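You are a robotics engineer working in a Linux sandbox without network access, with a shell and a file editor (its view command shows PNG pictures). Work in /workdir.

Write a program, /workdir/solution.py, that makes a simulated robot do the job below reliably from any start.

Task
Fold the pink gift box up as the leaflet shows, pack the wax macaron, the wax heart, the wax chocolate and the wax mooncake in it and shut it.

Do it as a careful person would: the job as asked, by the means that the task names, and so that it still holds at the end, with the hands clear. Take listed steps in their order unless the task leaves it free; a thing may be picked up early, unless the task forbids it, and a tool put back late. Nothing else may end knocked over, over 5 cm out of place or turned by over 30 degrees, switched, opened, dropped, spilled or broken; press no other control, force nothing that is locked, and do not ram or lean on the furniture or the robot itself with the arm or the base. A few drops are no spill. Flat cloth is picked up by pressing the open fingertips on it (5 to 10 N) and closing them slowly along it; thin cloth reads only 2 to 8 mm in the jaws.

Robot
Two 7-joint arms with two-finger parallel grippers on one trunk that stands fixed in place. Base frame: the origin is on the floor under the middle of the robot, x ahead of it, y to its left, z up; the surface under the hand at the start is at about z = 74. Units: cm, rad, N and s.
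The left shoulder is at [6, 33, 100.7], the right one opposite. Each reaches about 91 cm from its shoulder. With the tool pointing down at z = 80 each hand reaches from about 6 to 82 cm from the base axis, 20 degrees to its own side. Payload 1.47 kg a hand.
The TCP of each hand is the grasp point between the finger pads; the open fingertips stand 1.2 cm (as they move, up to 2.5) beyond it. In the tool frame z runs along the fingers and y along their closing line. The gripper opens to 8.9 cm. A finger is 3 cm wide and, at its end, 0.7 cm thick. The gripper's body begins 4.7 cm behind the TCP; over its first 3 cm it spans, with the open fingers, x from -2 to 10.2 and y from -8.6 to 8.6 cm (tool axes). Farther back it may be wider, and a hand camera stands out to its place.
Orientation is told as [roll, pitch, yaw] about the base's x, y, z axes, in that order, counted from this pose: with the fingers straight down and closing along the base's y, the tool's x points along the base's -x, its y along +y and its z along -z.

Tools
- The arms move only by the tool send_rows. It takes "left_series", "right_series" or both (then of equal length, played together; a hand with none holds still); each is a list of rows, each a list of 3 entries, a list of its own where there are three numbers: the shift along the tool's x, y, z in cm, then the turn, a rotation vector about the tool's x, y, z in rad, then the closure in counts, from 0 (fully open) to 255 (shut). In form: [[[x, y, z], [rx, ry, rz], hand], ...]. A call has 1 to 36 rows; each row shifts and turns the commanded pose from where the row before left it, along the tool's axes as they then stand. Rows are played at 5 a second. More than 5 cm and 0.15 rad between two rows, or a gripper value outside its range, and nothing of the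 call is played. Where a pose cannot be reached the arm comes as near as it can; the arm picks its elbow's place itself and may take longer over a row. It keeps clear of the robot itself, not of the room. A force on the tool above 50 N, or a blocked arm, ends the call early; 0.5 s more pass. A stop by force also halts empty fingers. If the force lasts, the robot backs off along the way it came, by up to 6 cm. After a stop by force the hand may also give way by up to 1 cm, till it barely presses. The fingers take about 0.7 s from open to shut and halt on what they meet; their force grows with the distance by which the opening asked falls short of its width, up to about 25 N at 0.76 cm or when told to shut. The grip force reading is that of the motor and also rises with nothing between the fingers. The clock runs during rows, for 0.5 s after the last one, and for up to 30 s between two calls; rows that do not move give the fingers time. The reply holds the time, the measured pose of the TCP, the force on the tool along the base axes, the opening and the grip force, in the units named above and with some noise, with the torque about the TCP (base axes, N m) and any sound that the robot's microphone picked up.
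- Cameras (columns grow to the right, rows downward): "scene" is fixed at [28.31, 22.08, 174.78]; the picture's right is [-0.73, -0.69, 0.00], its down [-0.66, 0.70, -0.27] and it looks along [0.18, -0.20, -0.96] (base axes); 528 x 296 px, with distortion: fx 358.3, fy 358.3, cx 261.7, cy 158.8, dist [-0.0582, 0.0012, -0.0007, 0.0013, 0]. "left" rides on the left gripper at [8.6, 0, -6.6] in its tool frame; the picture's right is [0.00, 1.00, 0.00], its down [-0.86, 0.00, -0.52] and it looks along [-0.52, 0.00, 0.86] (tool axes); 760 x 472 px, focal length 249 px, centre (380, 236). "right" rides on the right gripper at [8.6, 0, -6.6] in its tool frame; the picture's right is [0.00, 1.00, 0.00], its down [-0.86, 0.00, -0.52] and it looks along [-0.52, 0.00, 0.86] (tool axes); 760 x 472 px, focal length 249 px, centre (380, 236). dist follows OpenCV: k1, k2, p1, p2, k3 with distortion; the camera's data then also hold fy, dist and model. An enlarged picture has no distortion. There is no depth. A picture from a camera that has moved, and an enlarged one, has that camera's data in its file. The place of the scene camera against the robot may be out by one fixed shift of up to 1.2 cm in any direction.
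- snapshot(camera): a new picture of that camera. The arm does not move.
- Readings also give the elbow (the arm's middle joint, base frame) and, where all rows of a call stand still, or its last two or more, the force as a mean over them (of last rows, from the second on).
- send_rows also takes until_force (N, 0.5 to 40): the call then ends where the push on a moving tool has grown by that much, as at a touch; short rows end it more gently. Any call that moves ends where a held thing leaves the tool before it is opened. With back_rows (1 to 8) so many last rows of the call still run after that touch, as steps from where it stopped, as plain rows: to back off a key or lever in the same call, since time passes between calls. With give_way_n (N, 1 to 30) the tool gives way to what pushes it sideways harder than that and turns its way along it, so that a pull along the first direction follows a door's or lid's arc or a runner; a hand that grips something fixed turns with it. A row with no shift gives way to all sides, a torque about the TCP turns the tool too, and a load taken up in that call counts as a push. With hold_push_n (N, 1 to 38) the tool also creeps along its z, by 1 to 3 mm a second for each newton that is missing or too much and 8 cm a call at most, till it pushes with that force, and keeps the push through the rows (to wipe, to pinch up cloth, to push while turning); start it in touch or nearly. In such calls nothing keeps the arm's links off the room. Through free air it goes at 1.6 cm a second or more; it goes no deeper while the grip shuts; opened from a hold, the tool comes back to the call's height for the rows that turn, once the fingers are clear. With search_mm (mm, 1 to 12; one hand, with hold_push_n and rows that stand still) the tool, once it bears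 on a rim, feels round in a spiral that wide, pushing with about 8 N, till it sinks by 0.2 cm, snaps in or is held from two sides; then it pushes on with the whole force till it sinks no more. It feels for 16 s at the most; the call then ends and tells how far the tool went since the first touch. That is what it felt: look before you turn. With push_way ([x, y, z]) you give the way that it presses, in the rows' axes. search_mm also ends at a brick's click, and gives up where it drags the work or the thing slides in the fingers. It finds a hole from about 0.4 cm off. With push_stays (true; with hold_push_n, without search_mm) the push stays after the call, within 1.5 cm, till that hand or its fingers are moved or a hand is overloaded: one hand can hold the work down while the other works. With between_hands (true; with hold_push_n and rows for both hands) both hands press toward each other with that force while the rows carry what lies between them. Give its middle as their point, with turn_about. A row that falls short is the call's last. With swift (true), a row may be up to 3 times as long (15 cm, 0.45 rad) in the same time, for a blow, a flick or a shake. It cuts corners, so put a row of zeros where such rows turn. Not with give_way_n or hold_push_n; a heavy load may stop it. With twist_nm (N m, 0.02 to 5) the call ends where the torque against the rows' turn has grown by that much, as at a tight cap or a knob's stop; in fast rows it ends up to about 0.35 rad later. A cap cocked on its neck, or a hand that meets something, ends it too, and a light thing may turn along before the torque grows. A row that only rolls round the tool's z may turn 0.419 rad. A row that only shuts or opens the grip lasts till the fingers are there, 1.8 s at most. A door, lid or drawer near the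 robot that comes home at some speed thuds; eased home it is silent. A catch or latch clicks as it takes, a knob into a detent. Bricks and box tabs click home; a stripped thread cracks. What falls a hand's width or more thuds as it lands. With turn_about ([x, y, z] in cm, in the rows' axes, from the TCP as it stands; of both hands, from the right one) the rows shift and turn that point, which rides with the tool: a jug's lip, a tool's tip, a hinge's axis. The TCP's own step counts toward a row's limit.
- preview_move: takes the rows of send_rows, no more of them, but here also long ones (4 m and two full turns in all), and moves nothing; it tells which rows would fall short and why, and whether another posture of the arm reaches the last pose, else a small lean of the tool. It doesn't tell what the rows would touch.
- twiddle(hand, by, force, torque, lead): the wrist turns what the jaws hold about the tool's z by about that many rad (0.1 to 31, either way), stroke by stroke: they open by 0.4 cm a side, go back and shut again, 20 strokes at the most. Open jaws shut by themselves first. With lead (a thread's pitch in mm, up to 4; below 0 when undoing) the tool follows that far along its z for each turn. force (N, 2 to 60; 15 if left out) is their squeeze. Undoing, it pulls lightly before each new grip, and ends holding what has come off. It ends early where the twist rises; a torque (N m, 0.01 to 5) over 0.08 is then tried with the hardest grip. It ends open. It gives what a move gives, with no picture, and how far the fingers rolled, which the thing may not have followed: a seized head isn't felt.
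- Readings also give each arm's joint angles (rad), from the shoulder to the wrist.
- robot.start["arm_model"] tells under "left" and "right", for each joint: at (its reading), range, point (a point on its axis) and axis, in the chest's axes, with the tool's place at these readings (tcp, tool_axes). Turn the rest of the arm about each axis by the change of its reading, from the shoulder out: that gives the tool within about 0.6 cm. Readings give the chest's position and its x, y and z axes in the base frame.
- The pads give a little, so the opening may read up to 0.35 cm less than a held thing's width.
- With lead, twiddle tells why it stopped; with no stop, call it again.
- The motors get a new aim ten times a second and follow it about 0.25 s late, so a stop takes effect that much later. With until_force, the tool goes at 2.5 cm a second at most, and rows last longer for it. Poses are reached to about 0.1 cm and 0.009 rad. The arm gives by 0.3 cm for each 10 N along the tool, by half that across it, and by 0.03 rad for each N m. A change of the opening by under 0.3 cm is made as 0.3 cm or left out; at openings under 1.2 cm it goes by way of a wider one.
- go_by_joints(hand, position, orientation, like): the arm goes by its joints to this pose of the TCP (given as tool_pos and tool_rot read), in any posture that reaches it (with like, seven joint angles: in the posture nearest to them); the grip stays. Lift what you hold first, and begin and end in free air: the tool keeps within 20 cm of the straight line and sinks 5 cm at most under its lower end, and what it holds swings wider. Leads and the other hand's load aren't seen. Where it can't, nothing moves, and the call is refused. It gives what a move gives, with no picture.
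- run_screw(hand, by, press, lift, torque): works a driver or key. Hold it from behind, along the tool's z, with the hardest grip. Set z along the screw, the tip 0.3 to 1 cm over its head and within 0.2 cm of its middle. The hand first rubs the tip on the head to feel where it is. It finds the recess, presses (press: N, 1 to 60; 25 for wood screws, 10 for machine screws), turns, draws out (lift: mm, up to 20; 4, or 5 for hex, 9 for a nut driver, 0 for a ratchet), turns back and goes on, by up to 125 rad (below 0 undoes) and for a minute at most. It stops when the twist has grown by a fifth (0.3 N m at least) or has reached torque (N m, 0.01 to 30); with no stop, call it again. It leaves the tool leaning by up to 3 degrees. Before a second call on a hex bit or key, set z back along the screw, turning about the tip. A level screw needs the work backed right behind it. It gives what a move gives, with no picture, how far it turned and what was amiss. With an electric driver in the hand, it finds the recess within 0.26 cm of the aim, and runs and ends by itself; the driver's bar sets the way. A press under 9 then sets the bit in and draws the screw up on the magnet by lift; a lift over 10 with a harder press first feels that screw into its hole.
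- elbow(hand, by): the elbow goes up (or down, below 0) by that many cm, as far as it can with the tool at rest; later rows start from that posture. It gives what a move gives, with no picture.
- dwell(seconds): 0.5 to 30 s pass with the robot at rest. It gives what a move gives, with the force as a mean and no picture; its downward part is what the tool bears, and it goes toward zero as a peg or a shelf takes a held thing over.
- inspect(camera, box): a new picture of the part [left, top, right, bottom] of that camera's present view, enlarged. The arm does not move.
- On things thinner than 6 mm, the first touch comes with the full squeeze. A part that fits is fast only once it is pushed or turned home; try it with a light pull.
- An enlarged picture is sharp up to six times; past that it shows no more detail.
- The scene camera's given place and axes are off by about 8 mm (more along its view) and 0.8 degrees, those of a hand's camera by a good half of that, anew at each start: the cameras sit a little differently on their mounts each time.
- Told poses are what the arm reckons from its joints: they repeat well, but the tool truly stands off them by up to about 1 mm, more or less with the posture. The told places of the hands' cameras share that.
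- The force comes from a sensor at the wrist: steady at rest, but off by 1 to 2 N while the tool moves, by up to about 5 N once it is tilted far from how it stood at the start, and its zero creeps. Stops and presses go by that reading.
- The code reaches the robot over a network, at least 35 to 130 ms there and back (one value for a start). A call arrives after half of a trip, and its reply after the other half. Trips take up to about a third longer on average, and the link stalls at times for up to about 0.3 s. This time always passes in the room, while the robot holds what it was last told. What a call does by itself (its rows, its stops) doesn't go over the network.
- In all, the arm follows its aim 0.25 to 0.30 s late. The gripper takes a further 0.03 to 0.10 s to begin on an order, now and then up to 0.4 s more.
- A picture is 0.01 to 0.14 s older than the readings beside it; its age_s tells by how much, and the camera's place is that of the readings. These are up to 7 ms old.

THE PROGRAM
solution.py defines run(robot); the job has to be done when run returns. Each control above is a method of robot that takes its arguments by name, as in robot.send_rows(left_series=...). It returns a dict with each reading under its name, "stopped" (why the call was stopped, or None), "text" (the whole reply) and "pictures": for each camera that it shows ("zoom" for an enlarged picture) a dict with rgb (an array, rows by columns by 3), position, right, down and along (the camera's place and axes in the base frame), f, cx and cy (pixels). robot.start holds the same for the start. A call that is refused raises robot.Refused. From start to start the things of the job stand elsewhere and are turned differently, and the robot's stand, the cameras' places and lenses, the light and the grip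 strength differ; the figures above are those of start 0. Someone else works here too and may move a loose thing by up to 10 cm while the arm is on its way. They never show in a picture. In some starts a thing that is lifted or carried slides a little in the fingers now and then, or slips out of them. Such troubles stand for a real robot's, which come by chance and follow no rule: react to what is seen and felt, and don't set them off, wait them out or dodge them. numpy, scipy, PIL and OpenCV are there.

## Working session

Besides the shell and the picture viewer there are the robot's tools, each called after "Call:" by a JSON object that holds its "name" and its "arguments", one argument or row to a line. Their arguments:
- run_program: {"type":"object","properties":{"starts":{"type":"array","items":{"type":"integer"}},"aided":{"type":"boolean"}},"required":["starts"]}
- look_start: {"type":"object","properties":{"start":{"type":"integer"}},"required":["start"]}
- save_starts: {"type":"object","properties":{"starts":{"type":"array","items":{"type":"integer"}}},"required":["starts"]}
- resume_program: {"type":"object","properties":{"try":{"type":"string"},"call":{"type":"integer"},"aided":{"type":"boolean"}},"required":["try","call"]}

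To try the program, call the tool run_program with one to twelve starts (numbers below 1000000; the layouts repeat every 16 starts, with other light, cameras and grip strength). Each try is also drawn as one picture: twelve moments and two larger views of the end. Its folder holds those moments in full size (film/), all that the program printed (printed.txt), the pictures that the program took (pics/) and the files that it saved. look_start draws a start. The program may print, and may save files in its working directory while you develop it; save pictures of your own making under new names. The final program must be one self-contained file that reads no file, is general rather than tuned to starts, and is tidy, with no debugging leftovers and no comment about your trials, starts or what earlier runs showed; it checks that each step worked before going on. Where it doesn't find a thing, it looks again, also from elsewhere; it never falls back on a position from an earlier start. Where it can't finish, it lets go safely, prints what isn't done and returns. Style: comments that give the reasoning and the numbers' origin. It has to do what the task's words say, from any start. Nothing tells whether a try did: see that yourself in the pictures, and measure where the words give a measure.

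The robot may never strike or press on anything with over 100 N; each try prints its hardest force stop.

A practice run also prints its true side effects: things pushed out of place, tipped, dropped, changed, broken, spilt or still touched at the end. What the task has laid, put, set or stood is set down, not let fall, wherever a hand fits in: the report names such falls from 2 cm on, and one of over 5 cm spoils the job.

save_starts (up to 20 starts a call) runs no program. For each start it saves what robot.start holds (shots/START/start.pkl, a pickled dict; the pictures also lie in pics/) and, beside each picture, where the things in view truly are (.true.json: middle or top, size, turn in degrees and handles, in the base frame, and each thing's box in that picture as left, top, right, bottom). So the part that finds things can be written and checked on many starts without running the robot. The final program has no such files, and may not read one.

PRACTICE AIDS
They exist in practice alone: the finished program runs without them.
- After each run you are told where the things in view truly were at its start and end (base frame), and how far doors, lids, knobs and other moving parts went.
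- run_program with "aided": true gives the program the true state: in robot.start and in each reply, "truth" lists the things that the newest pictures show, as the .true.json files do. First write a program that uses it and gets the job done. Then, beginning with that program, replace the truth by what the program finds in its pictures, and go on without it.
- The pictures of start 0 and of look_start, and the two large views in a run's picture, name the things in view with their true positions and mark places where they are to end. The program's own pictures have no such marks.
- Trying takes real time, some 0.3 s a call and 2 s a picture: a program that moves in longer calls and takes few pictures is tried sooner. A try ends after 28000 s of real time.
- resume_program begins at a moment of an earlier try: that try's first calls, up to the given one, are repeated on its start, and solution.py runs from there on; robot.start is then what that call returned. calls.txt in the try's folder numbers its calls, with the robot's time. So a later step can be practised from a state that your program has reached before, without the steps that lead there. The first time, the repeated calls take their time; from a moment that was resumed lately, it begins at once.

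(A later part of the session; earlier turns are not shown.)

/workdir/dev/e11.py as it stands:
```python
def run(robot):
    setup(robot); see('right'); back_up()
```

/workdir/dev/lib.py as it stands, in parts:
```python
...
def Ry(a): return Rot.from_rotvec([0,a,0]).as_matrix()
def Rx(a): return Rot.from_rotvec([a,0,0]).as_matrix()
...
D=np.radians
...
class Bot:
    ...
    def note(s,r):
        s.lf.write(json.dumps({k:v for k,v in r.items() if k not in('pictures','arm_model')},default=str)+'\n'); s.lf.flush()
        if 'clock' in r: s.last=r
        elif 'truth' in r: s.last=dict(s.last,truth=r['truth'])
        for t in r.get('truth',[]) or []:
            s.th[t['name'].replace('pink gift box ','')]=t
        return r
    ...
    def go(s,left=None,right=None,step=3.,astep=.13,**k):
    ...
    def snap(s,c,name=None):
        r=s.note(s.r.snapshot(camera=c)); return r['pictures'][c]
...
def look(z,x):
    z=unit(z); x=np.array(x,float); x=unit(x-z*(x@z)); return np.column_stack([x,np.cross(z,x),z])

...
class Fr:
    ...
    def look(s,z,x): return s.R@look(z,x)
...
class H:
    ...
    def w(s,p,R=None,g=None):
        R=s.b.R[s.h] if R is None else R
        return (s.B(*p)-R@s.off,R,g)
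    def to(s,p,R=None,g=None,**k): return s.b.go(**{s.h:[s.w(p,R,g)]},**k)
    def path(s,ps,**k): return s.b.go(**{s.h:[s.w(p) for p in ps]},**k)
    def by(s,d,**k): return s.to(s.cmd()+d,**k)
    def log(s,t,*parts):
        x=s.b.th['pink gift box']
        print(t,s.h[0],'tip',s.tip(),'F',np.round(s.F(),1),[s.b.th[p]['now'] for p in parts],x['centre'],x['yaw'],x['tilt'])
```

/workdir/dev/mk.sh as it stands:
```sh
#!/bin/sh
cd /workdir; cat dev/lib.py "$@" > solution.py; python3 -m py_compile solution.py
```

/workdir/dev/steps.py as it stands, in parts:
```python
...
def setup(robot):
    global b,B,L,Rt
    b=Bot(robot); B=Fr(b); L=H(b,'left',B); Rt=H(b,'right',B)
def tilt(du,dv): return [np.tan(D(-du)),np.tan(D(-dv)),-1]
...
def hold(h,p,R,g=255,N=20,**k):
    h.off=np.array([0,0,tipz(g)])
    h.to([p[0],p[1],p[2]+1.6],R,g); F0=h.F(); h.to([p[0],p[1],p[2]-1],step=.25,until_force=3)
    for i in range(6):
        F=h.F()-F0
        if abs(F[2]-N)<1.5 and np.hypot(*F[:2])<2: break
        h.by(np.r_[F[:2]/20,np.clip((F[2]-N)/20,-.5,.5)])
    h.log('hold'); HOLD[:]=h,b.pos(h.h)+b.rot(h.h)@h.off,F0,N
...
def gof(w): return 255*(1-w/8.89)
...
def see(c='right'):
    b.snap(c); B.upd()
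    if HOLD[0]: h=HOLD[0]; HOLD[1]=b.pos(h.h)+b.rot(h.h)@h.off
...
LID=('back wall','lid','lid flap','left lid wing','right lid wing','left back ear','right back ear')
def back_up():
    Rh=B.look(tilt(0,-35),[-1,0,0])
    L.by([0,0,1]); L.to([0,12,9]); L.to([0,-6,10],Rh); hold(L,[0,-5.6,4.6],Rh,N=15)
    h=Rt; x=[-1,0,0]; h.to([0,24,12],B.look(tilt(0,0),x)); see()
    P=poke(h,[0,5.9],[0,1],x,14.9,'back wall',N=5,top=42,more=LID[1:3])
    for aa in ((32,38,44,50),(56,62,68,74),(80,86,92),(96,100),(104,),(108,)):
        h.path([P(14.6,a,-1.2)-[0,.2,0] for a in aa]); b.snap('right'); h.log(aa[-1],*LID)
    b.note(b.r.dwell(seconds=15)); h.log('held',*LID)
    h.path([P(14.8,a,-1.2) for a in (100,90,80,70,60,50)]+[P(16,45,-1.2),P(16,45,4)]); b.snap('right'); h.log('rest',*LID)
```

Call:
{"name": "resume_program", "arguments": {
  "try": "037_start2",
  "call": 324,
  "aided": true
}}

```text
start 2: the program ran to its end; ended at 536 s after 60 calls; force stops 0; side effects: sweet box roll is still touched; sweet box flap is still touched; picture: runs/038_start2/film.png
truly, at the start (base frame, cm): pink gift box middle [48.9, -6.1, 74.1], turned 177.0 degrees; wax macaron middle [53.3, 21.7, 75.0], turned -23.0 degrees; pink gift box inside top [48.9, -6.3, 74.3], turned 177.0 degrees; wax heart middle [69.8, 13.6, 74.9], turned -86.0 degrees; wax chocolate middle [51.3, -37.0, 74.8], turned 177.0 degrees; wax mooncake middle [69.6, -29.9, 74.9], turned -21.0 degrees; core pin middle [47.0, 30.5, 77.3], turned -90.0 degrees; pink gift box inner wall middle [49.5, 6.3, 74.1], turned to 0.0 degrees (shut 90.0, open 0.0); pink gift box right lid wing middle [39.5, -21.1, 74.1], turned to 0.0 degrees (shut 90.0, open 0.0); pink gift box wall top middle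 [49.4, 4.1, 74.1], turned to -0.0 degrees (shut 90.0, open 0.0); pink gift box right front ear middle [39.7, 2.4, 74.1], turned to -0.0 degrees (shut 90.0, open 0.0); pink gift box lid middle [48.1, -21.3, 74.1], turned to -0.0 degrees (shut 90.0, open 0.0); pink gift box front wall middle [49.3, 1.8, 74.1], turned to -0.0 degrees (shut 90.0, open 0.0); core pin middle [47.0, 34.5, 77.3], turned -90.0 degrees; pink gift box lid flap middle [47.7, -28.2, 74.1], turned to 0.0 degrees (shut 90.0, open 0.0); pink gift box right back ear middle [38.9, -13.4, 74.1], turned to 0.0 degrees (shut 90.0, open 0.0)
truly, at the end (base frame, cm): pink gift box middle [52.1, -5.6, 77.2], turned -179.0 degrees; wax macaron middle [53.3, 21.7, 75.0], turned -23.0 degrees; pink gift box inside top [52.1, -5.7, 77.4], turned -179.0 degrees; wax heart middle [69.8, 13.6, 74.9], turned -86.0 degrees; wax chocolate middle [51.3, -37.0, 74.8], turned 177.0 degrees; wax mooncake middle [69.6, -29.9, 74.9], turned -21.0 degrees; pink gift box lid flap middle [52.3, -18.4, 93.1], turned to 73.6 degrees (shut 90.0, open 0.0); pink gift box wall top middle [52.1, 1.2, 77.6], turned to 87.0 degrees (shut 90.0, open 0.0); pink gift box front wall middle [52.1, 0.5, 75.8], turned to 89.2 degrees (shut 90.0, open 0.0); pink gift box inner wall middle [52.1, -0.1, 76.2], turned to 91.9 degrees (shut 90.0, open 0.0); pink gift box lid middle [52.3, -16.5, 87.5], turned to 15.5 degrees (shut 90.0, open 0.0); pink gift box left front ear middle [57.3, 0.2, 76.0], turned to 89.5 degrees (shut 90.0, open 0.0); pink gift box right lid wing middle [45.3, -15.6, 88.4], turned to 100.8 degrees (shut 90.0, open 0.0); pink gift box left lid wing middle [59.2, -15.4, 88.4], turned to 100.5 degrees (shut 90.0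, open 0.0); pink gift box right side middle [44.4, -4.7, 78.9], turned to 88.8 degrees (shut 90.0, open 0.0); pink gift box left side middle [59.8, -4.5, 78.9], turned to 88.8 degrees (shut 90.0, open 0.0)
truly, parts that move: pink gift box inner wall turns from 90 (shut) to 0 (open) degrees: 0 at the start, 0 to 91.9 on the way, 91.9 at the end; pink gift box right lid wing turns from 90 (shut) to 0 (open) degrees: 0 at the start, 0 to 167.8 on the way, 100.8 at the end; pink gift box wall top turns from 90 (shut) to 0 (open) degrees: -0 at the start, -0 to 87.4 on the way, 87 at the end; pink gift box right front ear turns from 90 (shut) to 0 (open) degrees: -0 at the start, -0 to 91 on the way, 91 at the end; pink gift box lid turns from 90 (shut) to 0 (open) degrees: -0 at the start, -0 to 86 on the way, 15.5 at the end; pink gift box front wall turns from 90 (shut) to 0 (open) degrees: -0 at the start, -0 to 90.7 on the way, 89.2 at the end; pink gift box lid flap turns from 90 (shut) to 0 (open) degrees: 0 at the start, 0 to 172 on the way, 73.6 at the end; pink gift box right back ear turns from 90 (shut) to 0 (open) degrees: 0 at the start, 0 to 79 on the way, 78.9 at the end
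hold l tip [ 0.57 -5.52  4.39] F [ 0.3 -0.6 13.9] [] [52.3, -4.3, 74.2] 180.0 0
poke 44 n15 2.5 [ 0.12 -1.8  15.8 ] r tip [ 0.03 16.34 10.33] F [-0.5  2.7  0.9] [-0.0, 28.3, 103.5] [52.3, -4.2, 74.3] 179.0 2
free r tip [ 0.06 21.21  0.15] F [0.1 0.2 0.6] [-0.0, 5.5, 103.4] [52.3, -4.2, 74.1] 179.0 0
drag r tip [-0.03 18.34  6.32] F [ 0.5  1.1 -0.3] [1.7, 21.3, 103.4] [52.3, -4.2, 74.2] 179.0 0
50 r tip [ 0.06 15.09  9.92] F [-0.1  1.8 -0.1] [1.7, 34.6, 103.4, 100.4, 100.7, 80.4, 78.9] [52.3, -4.2, 74.3] 179.0 2
74 r tip [-0.    9.76 12.79] F [ 0.1  1.6 -0.3] [1.7, 59.8, 103.4, 100.4, 100.7, 80.4, 78.9] [52.3, -4.3, 74.8] 180.0 6
92 r tip [-0.01  5.2  13.31] F [0.6 1.2 0.2] [1.7, 81.7, 103.4, 100.4, 100.7, 80.4, 78.9] [52.3, -4.6, 75.4] 180.0 12
100 r tip [ 0.03  3.26 13.28] F [0.1 2.6 1.5] [1.7, 86.0, 103.4, 100.4, 100.7, 80.4, 78.9] [52.3, -4.7, 75.7] 180.0 15
104 r tip [ 0.01  2.24 13.03] F [-0.3  2.6  2.1] [1.7, 84.6, 103.4, 100.4, 100.7, 80.4, 78.9] [52.3, -4.7, 75.7] 180.0 15
108 r tip [ 0.01  1.27 12.79] F [0.4 2.5 2.5] [1.7, 83.3, 103.4, 100.8, 101.1, 80.4, 78.9] [52.3, -4.7, 75.7] 180.0 16
held r tip [ 0.03  1.23 12.75] F [0.8 1.6 1.8] [1.7, 83.4, 103.4, 104.3, 104.5, 80.4, 78.9] [52.3, -5.1, 75.9] 180.0 17
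rest r tip [ 0.01 17.15 15.25] F [0.3 0.1 0. ] [1.7, 15.5, 73.6, 100.5, 100.8, 80.4, 78.9] [52.1, -5.6, 77.2] -179.0 32
```

```bash
cd /workdir; python3 - <<'E'
s=open('dev/steps.py').read()
a=s.index('def back_up(')
s=s[:a]+'''def back_up():
    Rh=B.look(tilt(0,-33),[0,-1,0])
    L.by([0,0,1]); L.to([0,12,9]); L.to([-3,-2,8],Rh); hold(L,[-3,-.5,1.1],Rh,N=18)
    h=Rt; h.off=np.array([0,0,2.43]); h.to([7,22,12],B.look(tilt(0,0),[0,1,0])); see()
    def G(bw,lid,up=0):
        R=Rx(D(bw+lid)); Q=Ry(D(-8))@Rx(D(-28))
        p=np.array([7.25,5.9,.15])+Rx(D(bw))@[0,3.9,0]+R@(np.array([-.15,5.5,1.25])+Q@[0,0,up])
        return h.w(p,B.R@R@Q@look([0,0,-1],[0,1,0]))
    b.go(right=[G(0,0,5)[:2]+(gof(2.5),),G(0,0)]); b.go(right=[(None,None,255)]*2); h.log('grip %.2f'%b.last['right_width'],*LID)
    for a in(15,30,45,60,75,90): b.go(right=[G(x,-x*.15) for x in(a-10,a-5,a)]); b.snap('scene'); h.log(a,*LID)
    b.go(right=[G(95,-14)]); b.snap('left'); h.log(95,*LID)
    b.note(b.r.dwell(seconds=15)); h.log('held',*LID)
    b.go(right=[G(x,-x*.1) for x in(85,78,71,64,57)]); h.log(57,*LID); b.go(right=[(None,None,gof(2.5))]*2+[G(57,-5,5)]); b.snap('scene'); h.log('free',*LID)
'''
open('dev/steps.py','w').write(s)
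E
dev/mk.sh dev/steps.py dev/e11.py
```

```text
(no output)
```

Call:
{"name": "resume_program", "arguments": {
  "try": "037_start2",
  "call": 324,
  "aided": true
}}

```text
start 2: the program crashed; ended at 489 s after 24 calls; force stops 0; side effects: sweet box is still touched; sweet box right dust is still touched; picture: runs/039_start2/film.png
truly, at the start (base frame, cm): pink gift box middle [48.9, -6.1, 74.1], turned 177.0 degrees; wax macaron middle [53.3, 21.7, 75.0], turned -23.0 degrees; pink gift box inside top [48.9, -6.3, 74.3], turned 177.0 degrees; wax heart middle [69.8, 13.6, 74.9], turned -86.0 degrees; wax chocolate middle [51.3, -37.0, 74.8], turned 177.0 degrees; wax mooncake middle [69.6, -29.9, 74.9], turned -21.0 degrees; core pin middle [47.0, 30.5, 77.3], turned -90.0 degrees; pink gift box inner wall middle [49.5, 6.3, 74.1], turned to 0.0 degrees (shut 90.0, open 0.0); pink gift box right lid wing middle [39.5, -21.1, 74.1], turned to 0.0 degrees (shut 90.0, open 0.0); pink gift box wall top middle [49.4, 4.1, 74.1], turned to -0.0 degrees (shut 90.0, open 0.0); pink gift box right front ear middle [39.7, 2.4, 74.1], turned to -0.0 degrees (shut 90.0, open 0.0); pink gift box lid middle [48.1, -21.3, 74.1], turned to -0.0 degrees (shut 90.0, open 0.0); pink gift box front wall middle [49.3, 1.8, 74.1], turned to -0.0 degrees (shut 90.0, open 0.0); core pin middle [47.0, 34.5, 77.3], turned -90.0 degrees; pink gift box lid flap middle [47.7, -28.2, 74.1], turned to 0.0 degrees (shut 90.0, open 0.0); pink gift box right back ear middle [38.9, -13.4, 74.1], turned to 0.0 degrees (shut 90.0, open 0.0)
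truly, at the end (base frame, cm): pink gift box middle [52.4, -4.2, 74.1], turned 179.0 degrees; wax macaron middle [53.3, 21.7, 75.0], turned -23.0 degrees; wax heart middle [69.8, 13.6, 74.9], turned -86.0 degrees; wax chocolate middle [51.3, -37.0, 74.8], turned 177.0 degrees; wax mooncake middle [69.6, -29.9, 74.9], turned -21.0 degrees; pink gift box right lid wing middle [45.3, -13.1, 83.4], turned to 97.8 degrees (shut 90.0, open 0.0); pink gift box inner wall middle [52.5, 1.0, 76.2], turned to 91.9 degrees (shut 90.0, open 0.0); pink gift box left side middle [60.1, -4.3, 76.1], turned to 88.6 degrees (shut 90.0, open 0.0); pink gift box lid middle [52.3, -14.3, 82.5], turned to -3.9 degrees (shut 90.0, open 0.0); pink gift box lid flap middle [52.3, -15.4, 87.6], turned to 103.5 degrees (shut 90.0, open 0.0); pink gift box left back ear middle [57.8, -10.0, 76.1], turned to 87.1 degrees (shut 90.0, open 0.0); pink gift box back wall middle [52.3, -11.0, 75.9], turned to 65.7 degrees (shut 90.0, open 0.0); pink gift box right back ear middle [46.9, -9.9, 76.1], turned to 87.0 degrees (shut 90.0, open 0.0); pink gift box right side middle [44.7, -4.2, 76.1], turned to 88.5 degrees (shut 90.0, open 0.0); pink gift box left lid wing middle [59.3, -13.3, 83.3], turned to 100.4 degrees (shut 90.0, open 0.0); gift box leaflet middle [86.7, -2.1, 87.3], turned -85.0 degrees
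truly, parts that move: pink gift box inner wall turns from 90 (shut) to 0 (open) degrees: 0 at the start, 0 to 91.9 on the way, 91.9 at the end; pink gift box right lid wing turns from 90 (shut) to 0 (open) degrees: 0 at the start, 0 to 100.8 on the way, 97.8 at the end; pink gift box wall top turns from 90 (shut) to 0 (open) degrees: -0 at the start, -0 to 87.1 on the way, 87.1 at the end; pink gift box right front ear turns from 90 (shut) to 0 (open) degrees: -0 at the start, -0 to -0 on the way, -0 at the end; pink gift box lid turns from 90 (shut) to 0 (open) degrees: -0 at the start, -3.9 to 1.4 on the way, -3.9 at the end; pink gift box front wall turns from 90 (shut) to 0 (open) degrees: -0 at the start, -0 to 89.2 on the way, 89.2 at the end; pink gift box lid flap turns from 90 (shut) to 0 (open) degrees: 0 at the start, 0 to 103.5 on the way, 103.5 at the end; pink gift box right back ear turns from 90 (shut) to 0 (open) degrees: 0 at the start, 0 to 87 on the way, 87 at the end
F [ 0.5 -0.1 -0. ] [0.1, -0.1, 103.5, 100.4, 97.9, 80.4, 78.9] [52.4, -4.4, 74.1] 180.0 0
15 r tip [ 7.16 14.84  3.37] F [ 0.7  1.4 -2.9] [11.6, 1.4, 103.5, 100.4, 98.0, 80.4, 78.9] [52.4, -4.4, 74.1] 180.0 0
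30 r tip [ 7.16 13.83  5.39] F [ 1.4  2.4 -4.1] [25.4, 0.7, 103.5, 100.4, 97.8, 80.4, 79.3] [52.3, -4.4, 74.2] 180.0 0
45 r tip [ 7.14 12.38  7.14] F [ 2.4  3.5 -3.2] [40.8, -2.1, 103.5, 100.4, 98.1, 83.7, 83.7] [52.4, -4.4, 74.1] 180.0 0
60 r tip [ 7.14 10.56  8.46] F [ 2.8  4.3 -2.3] [54.8, -3.2, 103.5, 100.4, 97.9, 85.8, 85.8] [52.4, -4.3, 74.1] 180.0 0
clock: 489.4
left_tool_pos: [55.08, -2.57, 77.16]
left_tool_rot: [-0.009, -0.581, -1.567]
left_contact_force: [0.5, -0.9, 17.6]
left_wrist_torque: [-0.12, 0.01, 0.04]
left_width: 0.0
left_finger_force: 22.4
left_joint angles: [0.709, 0.637, -0.225, 1.845, 1.145, 0.696, 1.192]
left_elbow: [23.09, 19.9, 121.2]
right_tool_pos: [45.63, -11.95, 85.22]
right_tool_rot: [0.08, 0.588, 1.485]
right_contact_force: [-3.4, -3.9, -0.8]
right_wrist_torque: [-0.17, -0.04, -0.09]
right_width: 0.3
right_finger_force: 24.7
right_joint angles: [0.546, 0.433, 0.141, 1.827, -0.41, 1.4, 2.546]
right_elbow: [20.2, -23.52, 125.1]
right hand out of reach, approached as far as the arm can: row 3 (row 3: the arm would meet the other arm; short by 0.6 cm and 0.052 rad)
right joints allow a turn about the tool's z of: [0.524, -5.934]
the right wrist leant on something, up to 7 N
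chest position: [-0.04, -0.02, 100.7]
chest axes: [[1.0, 0.0001, 0.0004], [-0.0001, 1.0, 0.0001], [-0.0004, -0.0001, 1.0]]
Traceback (most recent call last):
  File "solution.py", line 298, in run
    setup(robot); see('right'); back_up()
                                ~~~~~~~^^
  File "solution.py", line 293, in back_up
    for a in(15,30,45,60,75,90): b.go(right=[G(x,-x*.15) for x in(a-10,a-5,a)]); b.snap('scene'); h.log(a,*LID)
                                 ~~~~^^^^^^^^^^^^^^^^^^^^^^^^^^^^^^^^^^^^^^^^^^
  File "solution.py", line 81, in go
    if 'out of reach' in r['text'] or 'blocked' in r['text'] or 'passed its limit' in r['text']: print(r['text']); raise SystemError('stop')
                                                                                                                   ^^^^^^^^^^^^^^^^^^^^^^^^^
SystemError: stop
```

```bash
cd /workdir; python3 - <<'E'
s=open('dev/steps.py').read()
a=s.index("    for a in(15,30,45,60,75,90): b.go(right=[G(x,-x*.15)")
s=s[:a]+'''    for a in(15,30,45,60): b.go(right=[G(x,-x*.15) for x in(a-10,a-5,a)]); h.log(a,*LID)
    b.go(right=[G(x,-x*.1) for x in(52,44,36,28)]); h.log(28,*LID); b.go(right=[(None,None,gof(2.5))]*2+[G(28,-3,5)]); b.snap('scene'); h.log('free',*LID)
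def onlid(bw,lid,r=9.3,gap=0,u=0):
    return np.array([u,5.9,.15])+Rx(D(bw))@[0,3.9,0]+Rx(D(bw+lid))@[0,r,-.15-gap]
def shut():
    Rh=B.look(tilt(0,-28),[0,-1,0]); h=Rt
    h.to([4,22,16]); h.to([0,25,14],B.look(tilt(0,25),[-1,0,0]),255); h.off=np.array([0,0,2.43])
    L.by([0,0,1]); L.to([-1,-2,8]); L.to([2,-5,8],Rh); see('left'); hold(L,[2,-4.0,5.0],Rh,N=20); see('scene')
    h.to([-2,22,5]); h.to([-2,21,4]); 
    def go(ps,tag): h.path([onlid(*p,gap=.5,u=-2) for p in ps]); b.snap('scene'); h.log(tag,*LID)
    h.path([[-2,19.5,5.5],[-2,17.8,7.7]]); h.log('a',*LID)
    for a in(50,70,90): go([(x,0) for x in(a-10,a-5,a)],a)
    go([(90,10)],'10'); go([(90,18)],'18')
    b.note(b.r.dwell(seconds=15)); h.log('held',*LID)
    for a in(35,50): go([(90,x) for x in(a-10,a-5,a)],a)
    L.by([0,-.5,1]); L.to([2,-12,10])
    for a in(60,66,72,78,84,90): h.to(onlid(90,a,gap=.25,u=-2)); b.snap('left'); h.log(a,*LID)
    for i in range(4): h.by([0,0,-.25]); h.log('press',*LID)
    b.snap('left'); h.by([0,0,5]); b.snap('left'); h.log('free',*LID); b.snap('scene'); h.log('free',*LID)
'''
open('dev/steps.py','w').write(s)
E
cat > dev/e11.py <<'E'
def run(robot):
    setup(robot); see('right'); back_up(); shut()
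E
dev/mk.sh dev/steps.py dev/e11.py
```

```text
(no output)
```

Call:
{"name": "resume_program", "arguments": {
  "try": "037_start2",
  "call": 324,
  "aided": true
}}

```text
start 2: the program ran to its end; ended at 545 s after 76 calls; force stops 0; side effects: none; picture: runs/040_start2/film.png
truly, at the start (base frame, cm): pink gift box middle [48.9, -6.1, 74.1], turned 177.0 degrees; wax macaron middle [53.3, 21.7, 75.0], turned -23.0 degrees; pink gift box inside top [48.9, -6.3, 74.3], turned 177.0 degrees; wax heart middle [69.8, 13.6, 74.9], turned -86.0 degrees; wax chocolate middle [51.3, -37.0, 74.8], turned 177.0 degrees; wax mooncake middle [69.6, -29.9, 74.9], turned -21.0 degrees; core pin middle [47.0, 30.5, 77.3], turned -90.0 degrees; pink gift box inner wall middle [49.5, 6.3, 74.1], turned to 0.0 degrees (shut 90.0, open 0.0); pink gift box right lid wing middle [39.5, -21.1, 74.1], turned to 0.0 degrees (shut 90.0, open 0.0); pink gift box wall top middle [49.4, 4.1, 74.1], turned to -0.0 degrees (shut 90.0, open 0.0); pink gift box right front ear middle [39.7, 2.4, 74.1], turned to -0.0 degrees (shut 90.0, open 0.0); pink gift box lid middle [48.1, -21.3, 74.1], turned to -0.0 degrees (shut 90.0, open 0.0); pink gift box front wall middle [49.3, 1.8, 74.1], turned to -0.0 degrees (shut 90.0, open 0.0); core pin middle [47.0, 34.5, 77.3], turned -90.0 degrees; pink gift box lid flap middle [47.7, -28.2, 74.1], turned to 0.0 degrees (shut 90.0, open 0.0); pink gift box right back ear middle [38.9, -13.4, 74.1], turned to 0.0 degrees (shut 90.0, open 0.0)
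truly, at the end (base frame, cm): pink gift box middle [48.1, 15.7, 75.2], turned -166.0 degrees; wax macaron middle [52.7, 23.9, 75.0], turned -18.0 degrees; pink gift box inside top [48.2, 15.5, 75.3], turned -166.0 degrees; wax heart middle [69.8, 13.6, 74.9], turned -86.0 degrees; wax chocolate middle [51.3, -37.0, 74.8], turned 177.0 degrees; wax mooncake middle [69.6, -29.9, 74.9], turned -21.0 degrees; pink gift box lid flap middle [51.7, 0.9, 84.8], turned to 103.5 degrees (shut 90.0, open 0.0); pink gift box lid middle [51.2, 3.2, 80.1], turned to 19.0 degrees (shut 90.0, open 0.0); pink gift box left lid wing middle [57.7, 5.6, 81.2], turned to 100.4 degrees (shut 90.0, open 0.0); pink gift box right lid wing middle [44.2, 2.3, 81.2], turned to 97.7 degrees (shut 90.0, open 0.0); pink gift box back wall middle [49.9, 8.3, 75.1], turned to 38.8 degrees (shut 90.0, open 0.0); pink gift box left back ear middle [54.9, 11.1, 76.1], turned to 83.7 degrees (shut 90.0, open 0.0); pink gift box right back ear middle [44.3, 8.5, 76.1], turned to 83.7 degrees (shut 90.0, open 0.0); pink gift box wall top middle [47.0, 20.4, 80.0], turned to 87.4 degrees (shut 90.0, open 0.0); pink gift box left side middle [55.7, 17.1, 77.1], turned to 88.9 degrees (shut 90.0, open 0.0); pink gift box right side middle [40.8, 13.5, 77.1], turned to 88.9 degrees (shut 90.0, open 0.0)
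truly, parts that move: pink gift box inner wall turns from 90 (shut) to 0 (open) degrees: 0 at the start, 0 to 91.9 on the way, 91.5 at the end; pink gift box right lid wing turns from 90 (shut) to 0 (open) degrees: 0 at the start, 0 to 100.8 on the way, 97.7 at the end; pink gift box wall top turns from 90 (shut) to 0 (open) degrees: -0 at the start, -0 to 87.4 on the way, 87.4 at the end; pink gift box right front ear turns from 90 (shut) to 0 (open) degrees: -0 at the start, -0 to -0 on the way, -0 at the end; pink gift box lid turns from 90 (shut) to 0 (open) degrees: -0 at the start, -4.1 to 46.9 on the way, 19 at the end; pink gift box front wall turns from 90 (shut) to 0 (open) degrees: -0 at the start, -0 to 90.8 on the way, 89.2 at the end; pink gift box lid flap turns from 90 (shut) to 0 (open) degrees: 0 at the start, 0 to 110.6 on the way, 103.5 at the end; pink gift box right back ear turns from 90 (shut) to 0 (open) degrees: 0 at the start, 0 to 89.5 on the way, 83.7 at the end
17  7.78] F [0.1 4.9 2.3] [20.8, 12.7, 110.6, 100.4, 97.8, 80.7, 79.8] [52.2, -4.1, 74.1] -180.0 0
50 r tip [-2.35 15.33 10.21] F [0.1 5.7 6. ] [20.8, 31.7, 103.9, 100.4, 97.7, 80.7, 80.6] [52.2, -4.1, 74.1] -179.0 0
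70 r tip [-2.13 11.09 12.41] F [-0.9  1.6  1.6] [20.8, 36.3, 103.8, 100.4, 97.7, 80.7, 84.5] [52.2, -4.1, 74.1] -179.0 0
90 r tip [-2.05  6.54 13.31] F [ 0.2  1.2 -0.3] [20.8, 36.6, 103.8, 100.4, 97.7, 80.7, 86.9] [52.3, -4.1, 74.1] -179.0 0
10 r tip [-2.1   4.95 13.3 ] F [-0.2  0.9 -0.2] [20.8, 35.8, 103.7, 100.4, 97.7, 80.7, 87.6] [52.3, -4.1, 74.1] -179.0 0
18 r tip [-2.08  3.65 13.05] F [0.7 1.  0.3] [76.3, 35.1, 103.7, 100.4, 97.7, 80.7, 88.2] [52.3, -4.1, 74.1] -179.0 0
held r tip [-2.11  3.64 13.05] F [0.1 0.9 0.4] [76.9, 34.4, 103.7, 100.4, 97.7, 80.7, 88.3] [52.3, -4.1, 74.1] -179.0 0
35 r tip [-2.12  1.06 12.  ] F [0.4 1.  0.3] [90.1, 33.2, 103.7, 100.4, 97.7, 80.7, 89.5] [52.3, -4.1, 74.1] -179.0 0
50 r tip [-2.09 -0.79 10.43] F [0.7 1.5 0.9] [90.7, 46.9, 103.6, 100.4, 97.7, 90.1, 89.5] [52.3, -4.1, 74.2] -179.0 0
60 r tip [-2.14 -1.88  9.06] F [ 0.2  0.2 -0.1] [48.3, 20.9, 103.5, 100.4, 97.7, 85.2, 85.2] [49.9, 9.4, 74.1] -168.0 0
66 r tip [-2.1  -2.42  8.22] F [0.4 0.4 0.1] [48.2, 21.2, 103.5, 100.4, 97.7, 85.2, 85.2] [49.8, 9.9, 74.1] -168.0 0
72 r tip [-2.11 -2.74  7.27] F [0.2 0.1 0.3] [48.5, 21.8, 103.5, 100.4, 97.7, 85.3, 85.3] [49.7, 10.4, 74.1] -168.0 0
78 r tip [-2.13 -3.11  6.33] F [ 0.4 -0.1  0. ] [43.9, 20.4, 103.5, 100.4, 97.7, 84.6, 84.6] [49.2, 12.0, 74.1] -167.0 0
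84 r tip [-2.12 -3.29  5.42] F [0.5 0.4 0.6] [39.8, 19.6, 103.5, 100.4, 97.7, 83.9, 83.9] [48.8, 13.5, 74.3] -167.0 2
90 r tip [-2.13 -3.42  4.47] F [0.3 0.4 0.1] [39.4, 19.5, 103.5, 100.4, 97.7, 83.8, 83.9] [48.5, 14.8, 74.9] -167.0 8
press r tip [-2.14 -3.37  4.16] F [0.6 0.3 0.1] [39.3, 19.4, 103.5, 100.4, 97.7, 83.8, 83.8] [48.4, 15.0, 75.0] -167.0 8
press r tip [-2.13 -3.36  3.93] F [0.3 0.2 0.1] [39.2, 19.3, 103.5, 100.4, 97.7, 83.8, 83.8] [48.3, 15.2, 75.1] -167.0 9
press r tip [-2.15 -3.36  3.68] F [0.2 0.5 0.4] [38.9, 19.1, 103.5, 100.4, 97.7, 83.8, 83.8] [48.3, 15.4, 75.2] -166.0 10
press r tip [-2.12 -3.35  3.4 ] F [0.2 0.2 0.2] [38.6, 19.0, 103.5, 100.4, 97.7, 83.7, 83.7] [48.2, 15.6, 75.2] -166.0 11
free r tip [-2.12 -3.33  8.41] F [ 0.2  0.4 -0.4] [38.8, 19.0, 103.5, 100.4, 97.7, 83.7, 83.7] [48.1, 15.7, 75.2] -166.0 10
free r tip [-2.12 -3.33  8.41] F [ 0.2  0.4 -0.4] [38.8, 19.0, 103.5, 100.4, 97.7, 83.7, 83.7] [48.1, 15.7, 75.2] -166.0 10
```

```bash
cd /workdir; ls; ls dev; ls runs | tail -15; wc -l dev/*.py
```

```text
__pycache__
dev
pics
runs
shots
solution.py
start0
view
e01.py
e02.py
e03.py
e04.py
e05.py
e06.py
e07.py
e08.py
e09.py
e10.py
e11.py
kin.py
lg.py
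lib.py
maps.py
mk.sh
steps.py
vis.py
026_start2
027_start2
028_start2
029_start2
030_start2
031_start2
032_start2
033_start2
034_start2
035_start2
036_start2
037_start2
038_start2
039_start2
040_start2
   27 dev/e01.py
   23 dev/e02.py
   23 dev/e03.py
   26 dev/e04.py
    2 dev/e05.py
   19 dev/e06.py
    2 dev/e07.py
   18 dev/e08.py
    2 dev/e09.py
   13 dev/e10.py
    2 dev/e11.py
   23 dev/kin.py
   10 dev/lg.py
  130 dev/lib.py
   30 dev/maps.py
  181 dev/steps.py
   26 dev/vis.py
  557 total
```

```bash
cd /workdir; cat dev/lib.py
```

```text
import numpy as np, cv2, json
from scipy.spatial.transform import Rotation as Rot, Slerp
np.set_printoptions(precision=2,suppress=True,linewidth=200)
R0=np.diag([-1.,1,-1])
def rpy2R(a): return Rot.from_euler('xyz',a).as_matrix()@R0
def R2rpy(R): return Rot.from_matrix(R@R0).as_euler('xyz')
def Rz(a): return Rot.from_rotvec([0,0,a]).as_matrix()
def Ry(a): return Rot.from_rotvec([0,a,0]).as_matrix()
def Rx(a): return Rot.from_rotvec([a,0,0]).as_matrix()
def unit(v): v=np.asarray(v,float); return v/np.linalg.norm(v)
D=np.radians
def rodr(a,t):
    K=np.array([[0,-a[2],a[1]],[a[2],0,-a[0]],[-a[1],a[0],0]]); return np.eye(3)+np.sin(t)*K+(1-np.cos(t))*K@K
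class Kin:
    def __init__(s,start,h):
        sg=1 if h=='right' else -1; y=-33*sg; s.sg=sg
        s.pt=np.array([[6,y,100.7],[6,y,100.7],[6,y,130],[11.25,y,130],[3.5,y,164.26],[3.5,y,164.26],[-4.1,y,173.96]])
        s.ax=np.array([[0,0,sg],[0,1,0]]*3+[[0,0,sg]],float); s.tcp=np.array([-4.1,y,188.93]); s.T=np.diag([-1.,-1,1])
        s.rg=np.array([[-3.05,3.05],[-2.02,2.05],[-3.05,3.05],[-.05,3.15],[-3.05,3.05],[-1.65,3.1],[-3.05,3.05]])
    def fk(s,q):
        R=np.eye(3); t=np.zeros(3); P=[];A=[]
        for i in range(7):
            P.append(R@s.pt[i]+t); A.append(R@s.ax[i])
            Q=rodr(s.ax[i],q[i]); t=t+R@(s.pt[i]-Q@s.pt[i]); R=R@Q
        return R@s.tcp+t,R@s.T,np.array(P),np.array(A)
    def ik(s,p,R,q3=0.):
        q=np.array([s.sg*np.arctan2(p[1]-s.pt[0,1],p[0]-6),.3,q3,1.9,0,.95,0]); free=[0,1,3,4,5,6]
        X=s.fk(q)[1]; q[6]=np.arctan2(R[:,0]@X[:,1],R[:,0]@X[:,0])*s.sg
        for _ in range(80):
            x,X,P,A=s.fk(q); e=np.r_[(p-x)/30,Rot.from_matrix(R@X.T).as_rotvec()]
            if np.linalg.norm(e)<1e-3: break
            J=np.vstack([np.cross(A,x-P).T/30,A.T])[:,free]
            dq=J.T@np.linalg.solve(J@J.T+1e-3*np.eye(6),e); q[free]+=dq*min(1,.2/np.abs(dq).max())
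        q[6]=(q[6]+np.pi)%(2*np.pi)-np.pi
        return q
class Bot:
    def __init__(s,robot):
        s.r=robot; s.last=robot.start; s.p={}; s.R={}; s.g={}; s.th={}; s.n=0; s.K={h:Kin(robot.start,h) for h in('left','right')}; s.lf=open('log.jsonl','w')
        for h in('left','right'):
            s.sync(h); s.g[h]=int(np.clip(round(255*(1-s.last[h+'_width']/8.9)),0,255))
        s.note(robot.start)
    def note(s,r):
        s.lf.write(json.dumps({k:v for k,v in r.items() if k not in('pictures','arm_model')},default=str)+'\n'); s.lf.flush()
        if 'clock' in r: s.last=r
        elif 'truth' in r: s.last=dict(s.last,truth=r['truth'])
        for t in r.get('truth',[]) or []:
            s.th[t['name'].replace('pink gift box ','')]=t
        return r
    def pos(s,h): return np.array(s.last[h+'_tool_pos'])
    def rot(s,h): return rpy2R(s.last[h+'_tool_rot'])
    def F(s,h): return np.array(s.last.get(h+'_mean force',s.last[h+'_contact_force']))
    def sync(s,h): s.p[h]=s.pos(h); s.R[h]=s.rot(h)
    def joints(s,h,p,R,**k):
        k.setdefault('like',np.clip(s.K[h].ik(np.array(p,float),R),-3.05,3.05).tolist())
        r=s.note(s.r.go_by_joints(hand=h,position=list(map(float,p)),orientation=list(map(float,R2rpy(R))),**k))
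        s.p[h]=np.array(p,float); s.R[h]=R; return r
    def expand(s,h,wps,step,astep):
        p,R,g=s.p[h],s.R[h],s.g[h]; out=[]
        for w in wps:
            q=p if w[0] is None else np.array(w[0],float); Q=R if len(w)<2 or w[1] is None else w[1]; k=g if len(w)<3 or w[2] is None else w[2]
            rv=Rot.from_matrix(R.T@Q).as_rotvec()
            n=max(1,int(np.ceil(max(np.linalg.norm(q-p)/step,np.linalg.norm(rv)/astep)-1e-6)))
            for i in range(1,n+1): out.append((p+(q-p)*i/n,R@Rot.from_rotvec(rv*i/n).as_matrix(),k))
            p,R,g=q,Q,k
        return out
    def go(s,left=None,right=None,step=3.,astep=.13,**k):
        P={h:s.expand(h,w,step,astep) for h,w in(('left',left),('right',right)) if w}
        n=max(map(len,P.values()))
        for h in P: P[h]+=[P[h][-1]]*(n-len(P[h]))
        for a in range(0,n,36):
            A={}
            for h in P:
                rows=[]
                for q,Q,g in P[h][a:a+36]:
                    rows.append([(s.R[h].T@(q-s.p[h])).tolist(),Rot.from_matrix(s.R[h].T@Q).as_rotvec().tolist(),float(g)])
                    s.p[h],s.R[h],s.g[h]=q,Q,g
                A[h+'_series']=rows
            r=s.note(s.r.send_rows(**A,**k))
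            if r['stopped'] or 'out of reach' in r['text']:
                for h in P: s.sync(h)
                if 'out of reach' in r['text'] or 'blocked' in r['text'] or 'passed its limit' in r['text']: print(r['text']); raise SystemError('stop')
                break
        for l in r['text'].split('\n'):
            if not l.startswith(('left_','right_','clock','chest','left joints','right joints','stops so','hardest')) and 'as much as was asked' not in l: print('   >>',l[:150])
        return r
    def mv(s,h,p=None,R=None,g=None,**k): return s.go(**{h:[(p,R,g)]},**k)
    def snap(s,c,name=None):
        r=s.note(s.r.snapshot(camera=c)); return r['pictures'][c]
    def zoom(s,c,box):
        r=s.note(s.r.inspect(camera=c,box=[int(x) for x in box])); return r['pictures']['zoom']
    def st(s,h,tag=''):
        print(tag,h,'t=%.1f'%s.last['clock'],'p',s.pos(h),'err',s.pos(h)-s.p[h],'F',s.F(h),'w',s.last[h+'_width'],s.last[h+'_finger_force'])
    def ang(s,tag=''):
        b=s.th['pink gift box']
        print(tag,'box',b['centre'],b['yaw'],b['tilt'],{''.join(w[0] for w in t['name'].split()[3:]):t['now'] for t in s.last['truth'] if 'now' in t and abs(t['now'])>0.5})
def look(z,x):
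    z=unit(z); x=np.array(x,float); x=unit(x-z*(x@z)); return np.column_stack([x,np.cross(z,x),z])

def proj(c,P):
    d=np.asarray(P,float)-c['position']; z=d@c['along']
    return np.stack([c['cx']+c['f']*(d@c['right'])/z,c['cy']+c['f']*(d@c['down'])/z],-1)
class Fr:
    def __init__(s,b):
        s.b=b; s.upd()
    def upd(s):
        b=s.b; t=b.th['pink gift box']; s.o=np.array([*t['centre'][:2],74.]); a=[D(t['yaw'])]
        for t in b.last['truth']:
            n=t['name'][14:]; k={'back wall':0,'lid':0,'lid flap':0,'front wall':180,'wall top':180,'inner wall':180,'right side':90,'left side':-90}.get(n)
            if k is not None: a+=[a[0]+(np.arctan2(t['axis'][1],t['axis'][0])+D(k)-a[0]+np.pi)%(2*np.pi)-np.pi]*2
        s.a=np.mean(a); s.R=Rz(s.a)
    def __call__(s,u,v,z): return s.o+s.R@[u,v,z]
    def d(s,u,v,z): return s.R@np.array([u,v,z],float)
    def inv(s,p): return s.R.T@(np.array(p)-s.o)
    def look(s,z,x): return s.R@look(z,x)
def tipz(g): return np.interp(g,[0,64,128,200,255],[1.24,1.94,2.38,2.51,2.43])
class H:
    """one hand, driven by a point on its fingers, in the box frame"""
    def __init__(s,b,h,B): s.b=b; s.h=h; s.B=B; s.off=np.array([0,0,2.43])
    def tip(s): return s.B.inv(s.b.pos(s.h)+s.b.rot(s.h)@s.off)
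    def cmd(s): return s.B.inv(s.b.p[s.h]+s.b.R[s.h]@s.off)
    def F(s): return s.B.R.T@s.b.F(s.h)
    def w(s,p,R=None,g=None):
        R=s.b.R[s.h] if R is None else R
        return (s.B(*p)-R@s.off,R,g)
    def to(s,p,R=None,g=None,**k): return s.b.go(**{s.h:[s.w(p,R,g)]},**k)
    def path(s,ps,**k): return s.b.go(**{s.h:[s.w(p) for p in ps]},**k)
    def by(s,d,**k): return s.to(s.cmd()+d,**k)
    def log(s,t,*parts):
        x=s.b.th['pink gift box']
        print(t,s.h[0],'tip',s.tip(),'F',np.round(s.F(),1),[s.b.th[p]['now'] for p in parts],x['centre'],x['yaw'],x['tilt'])
```

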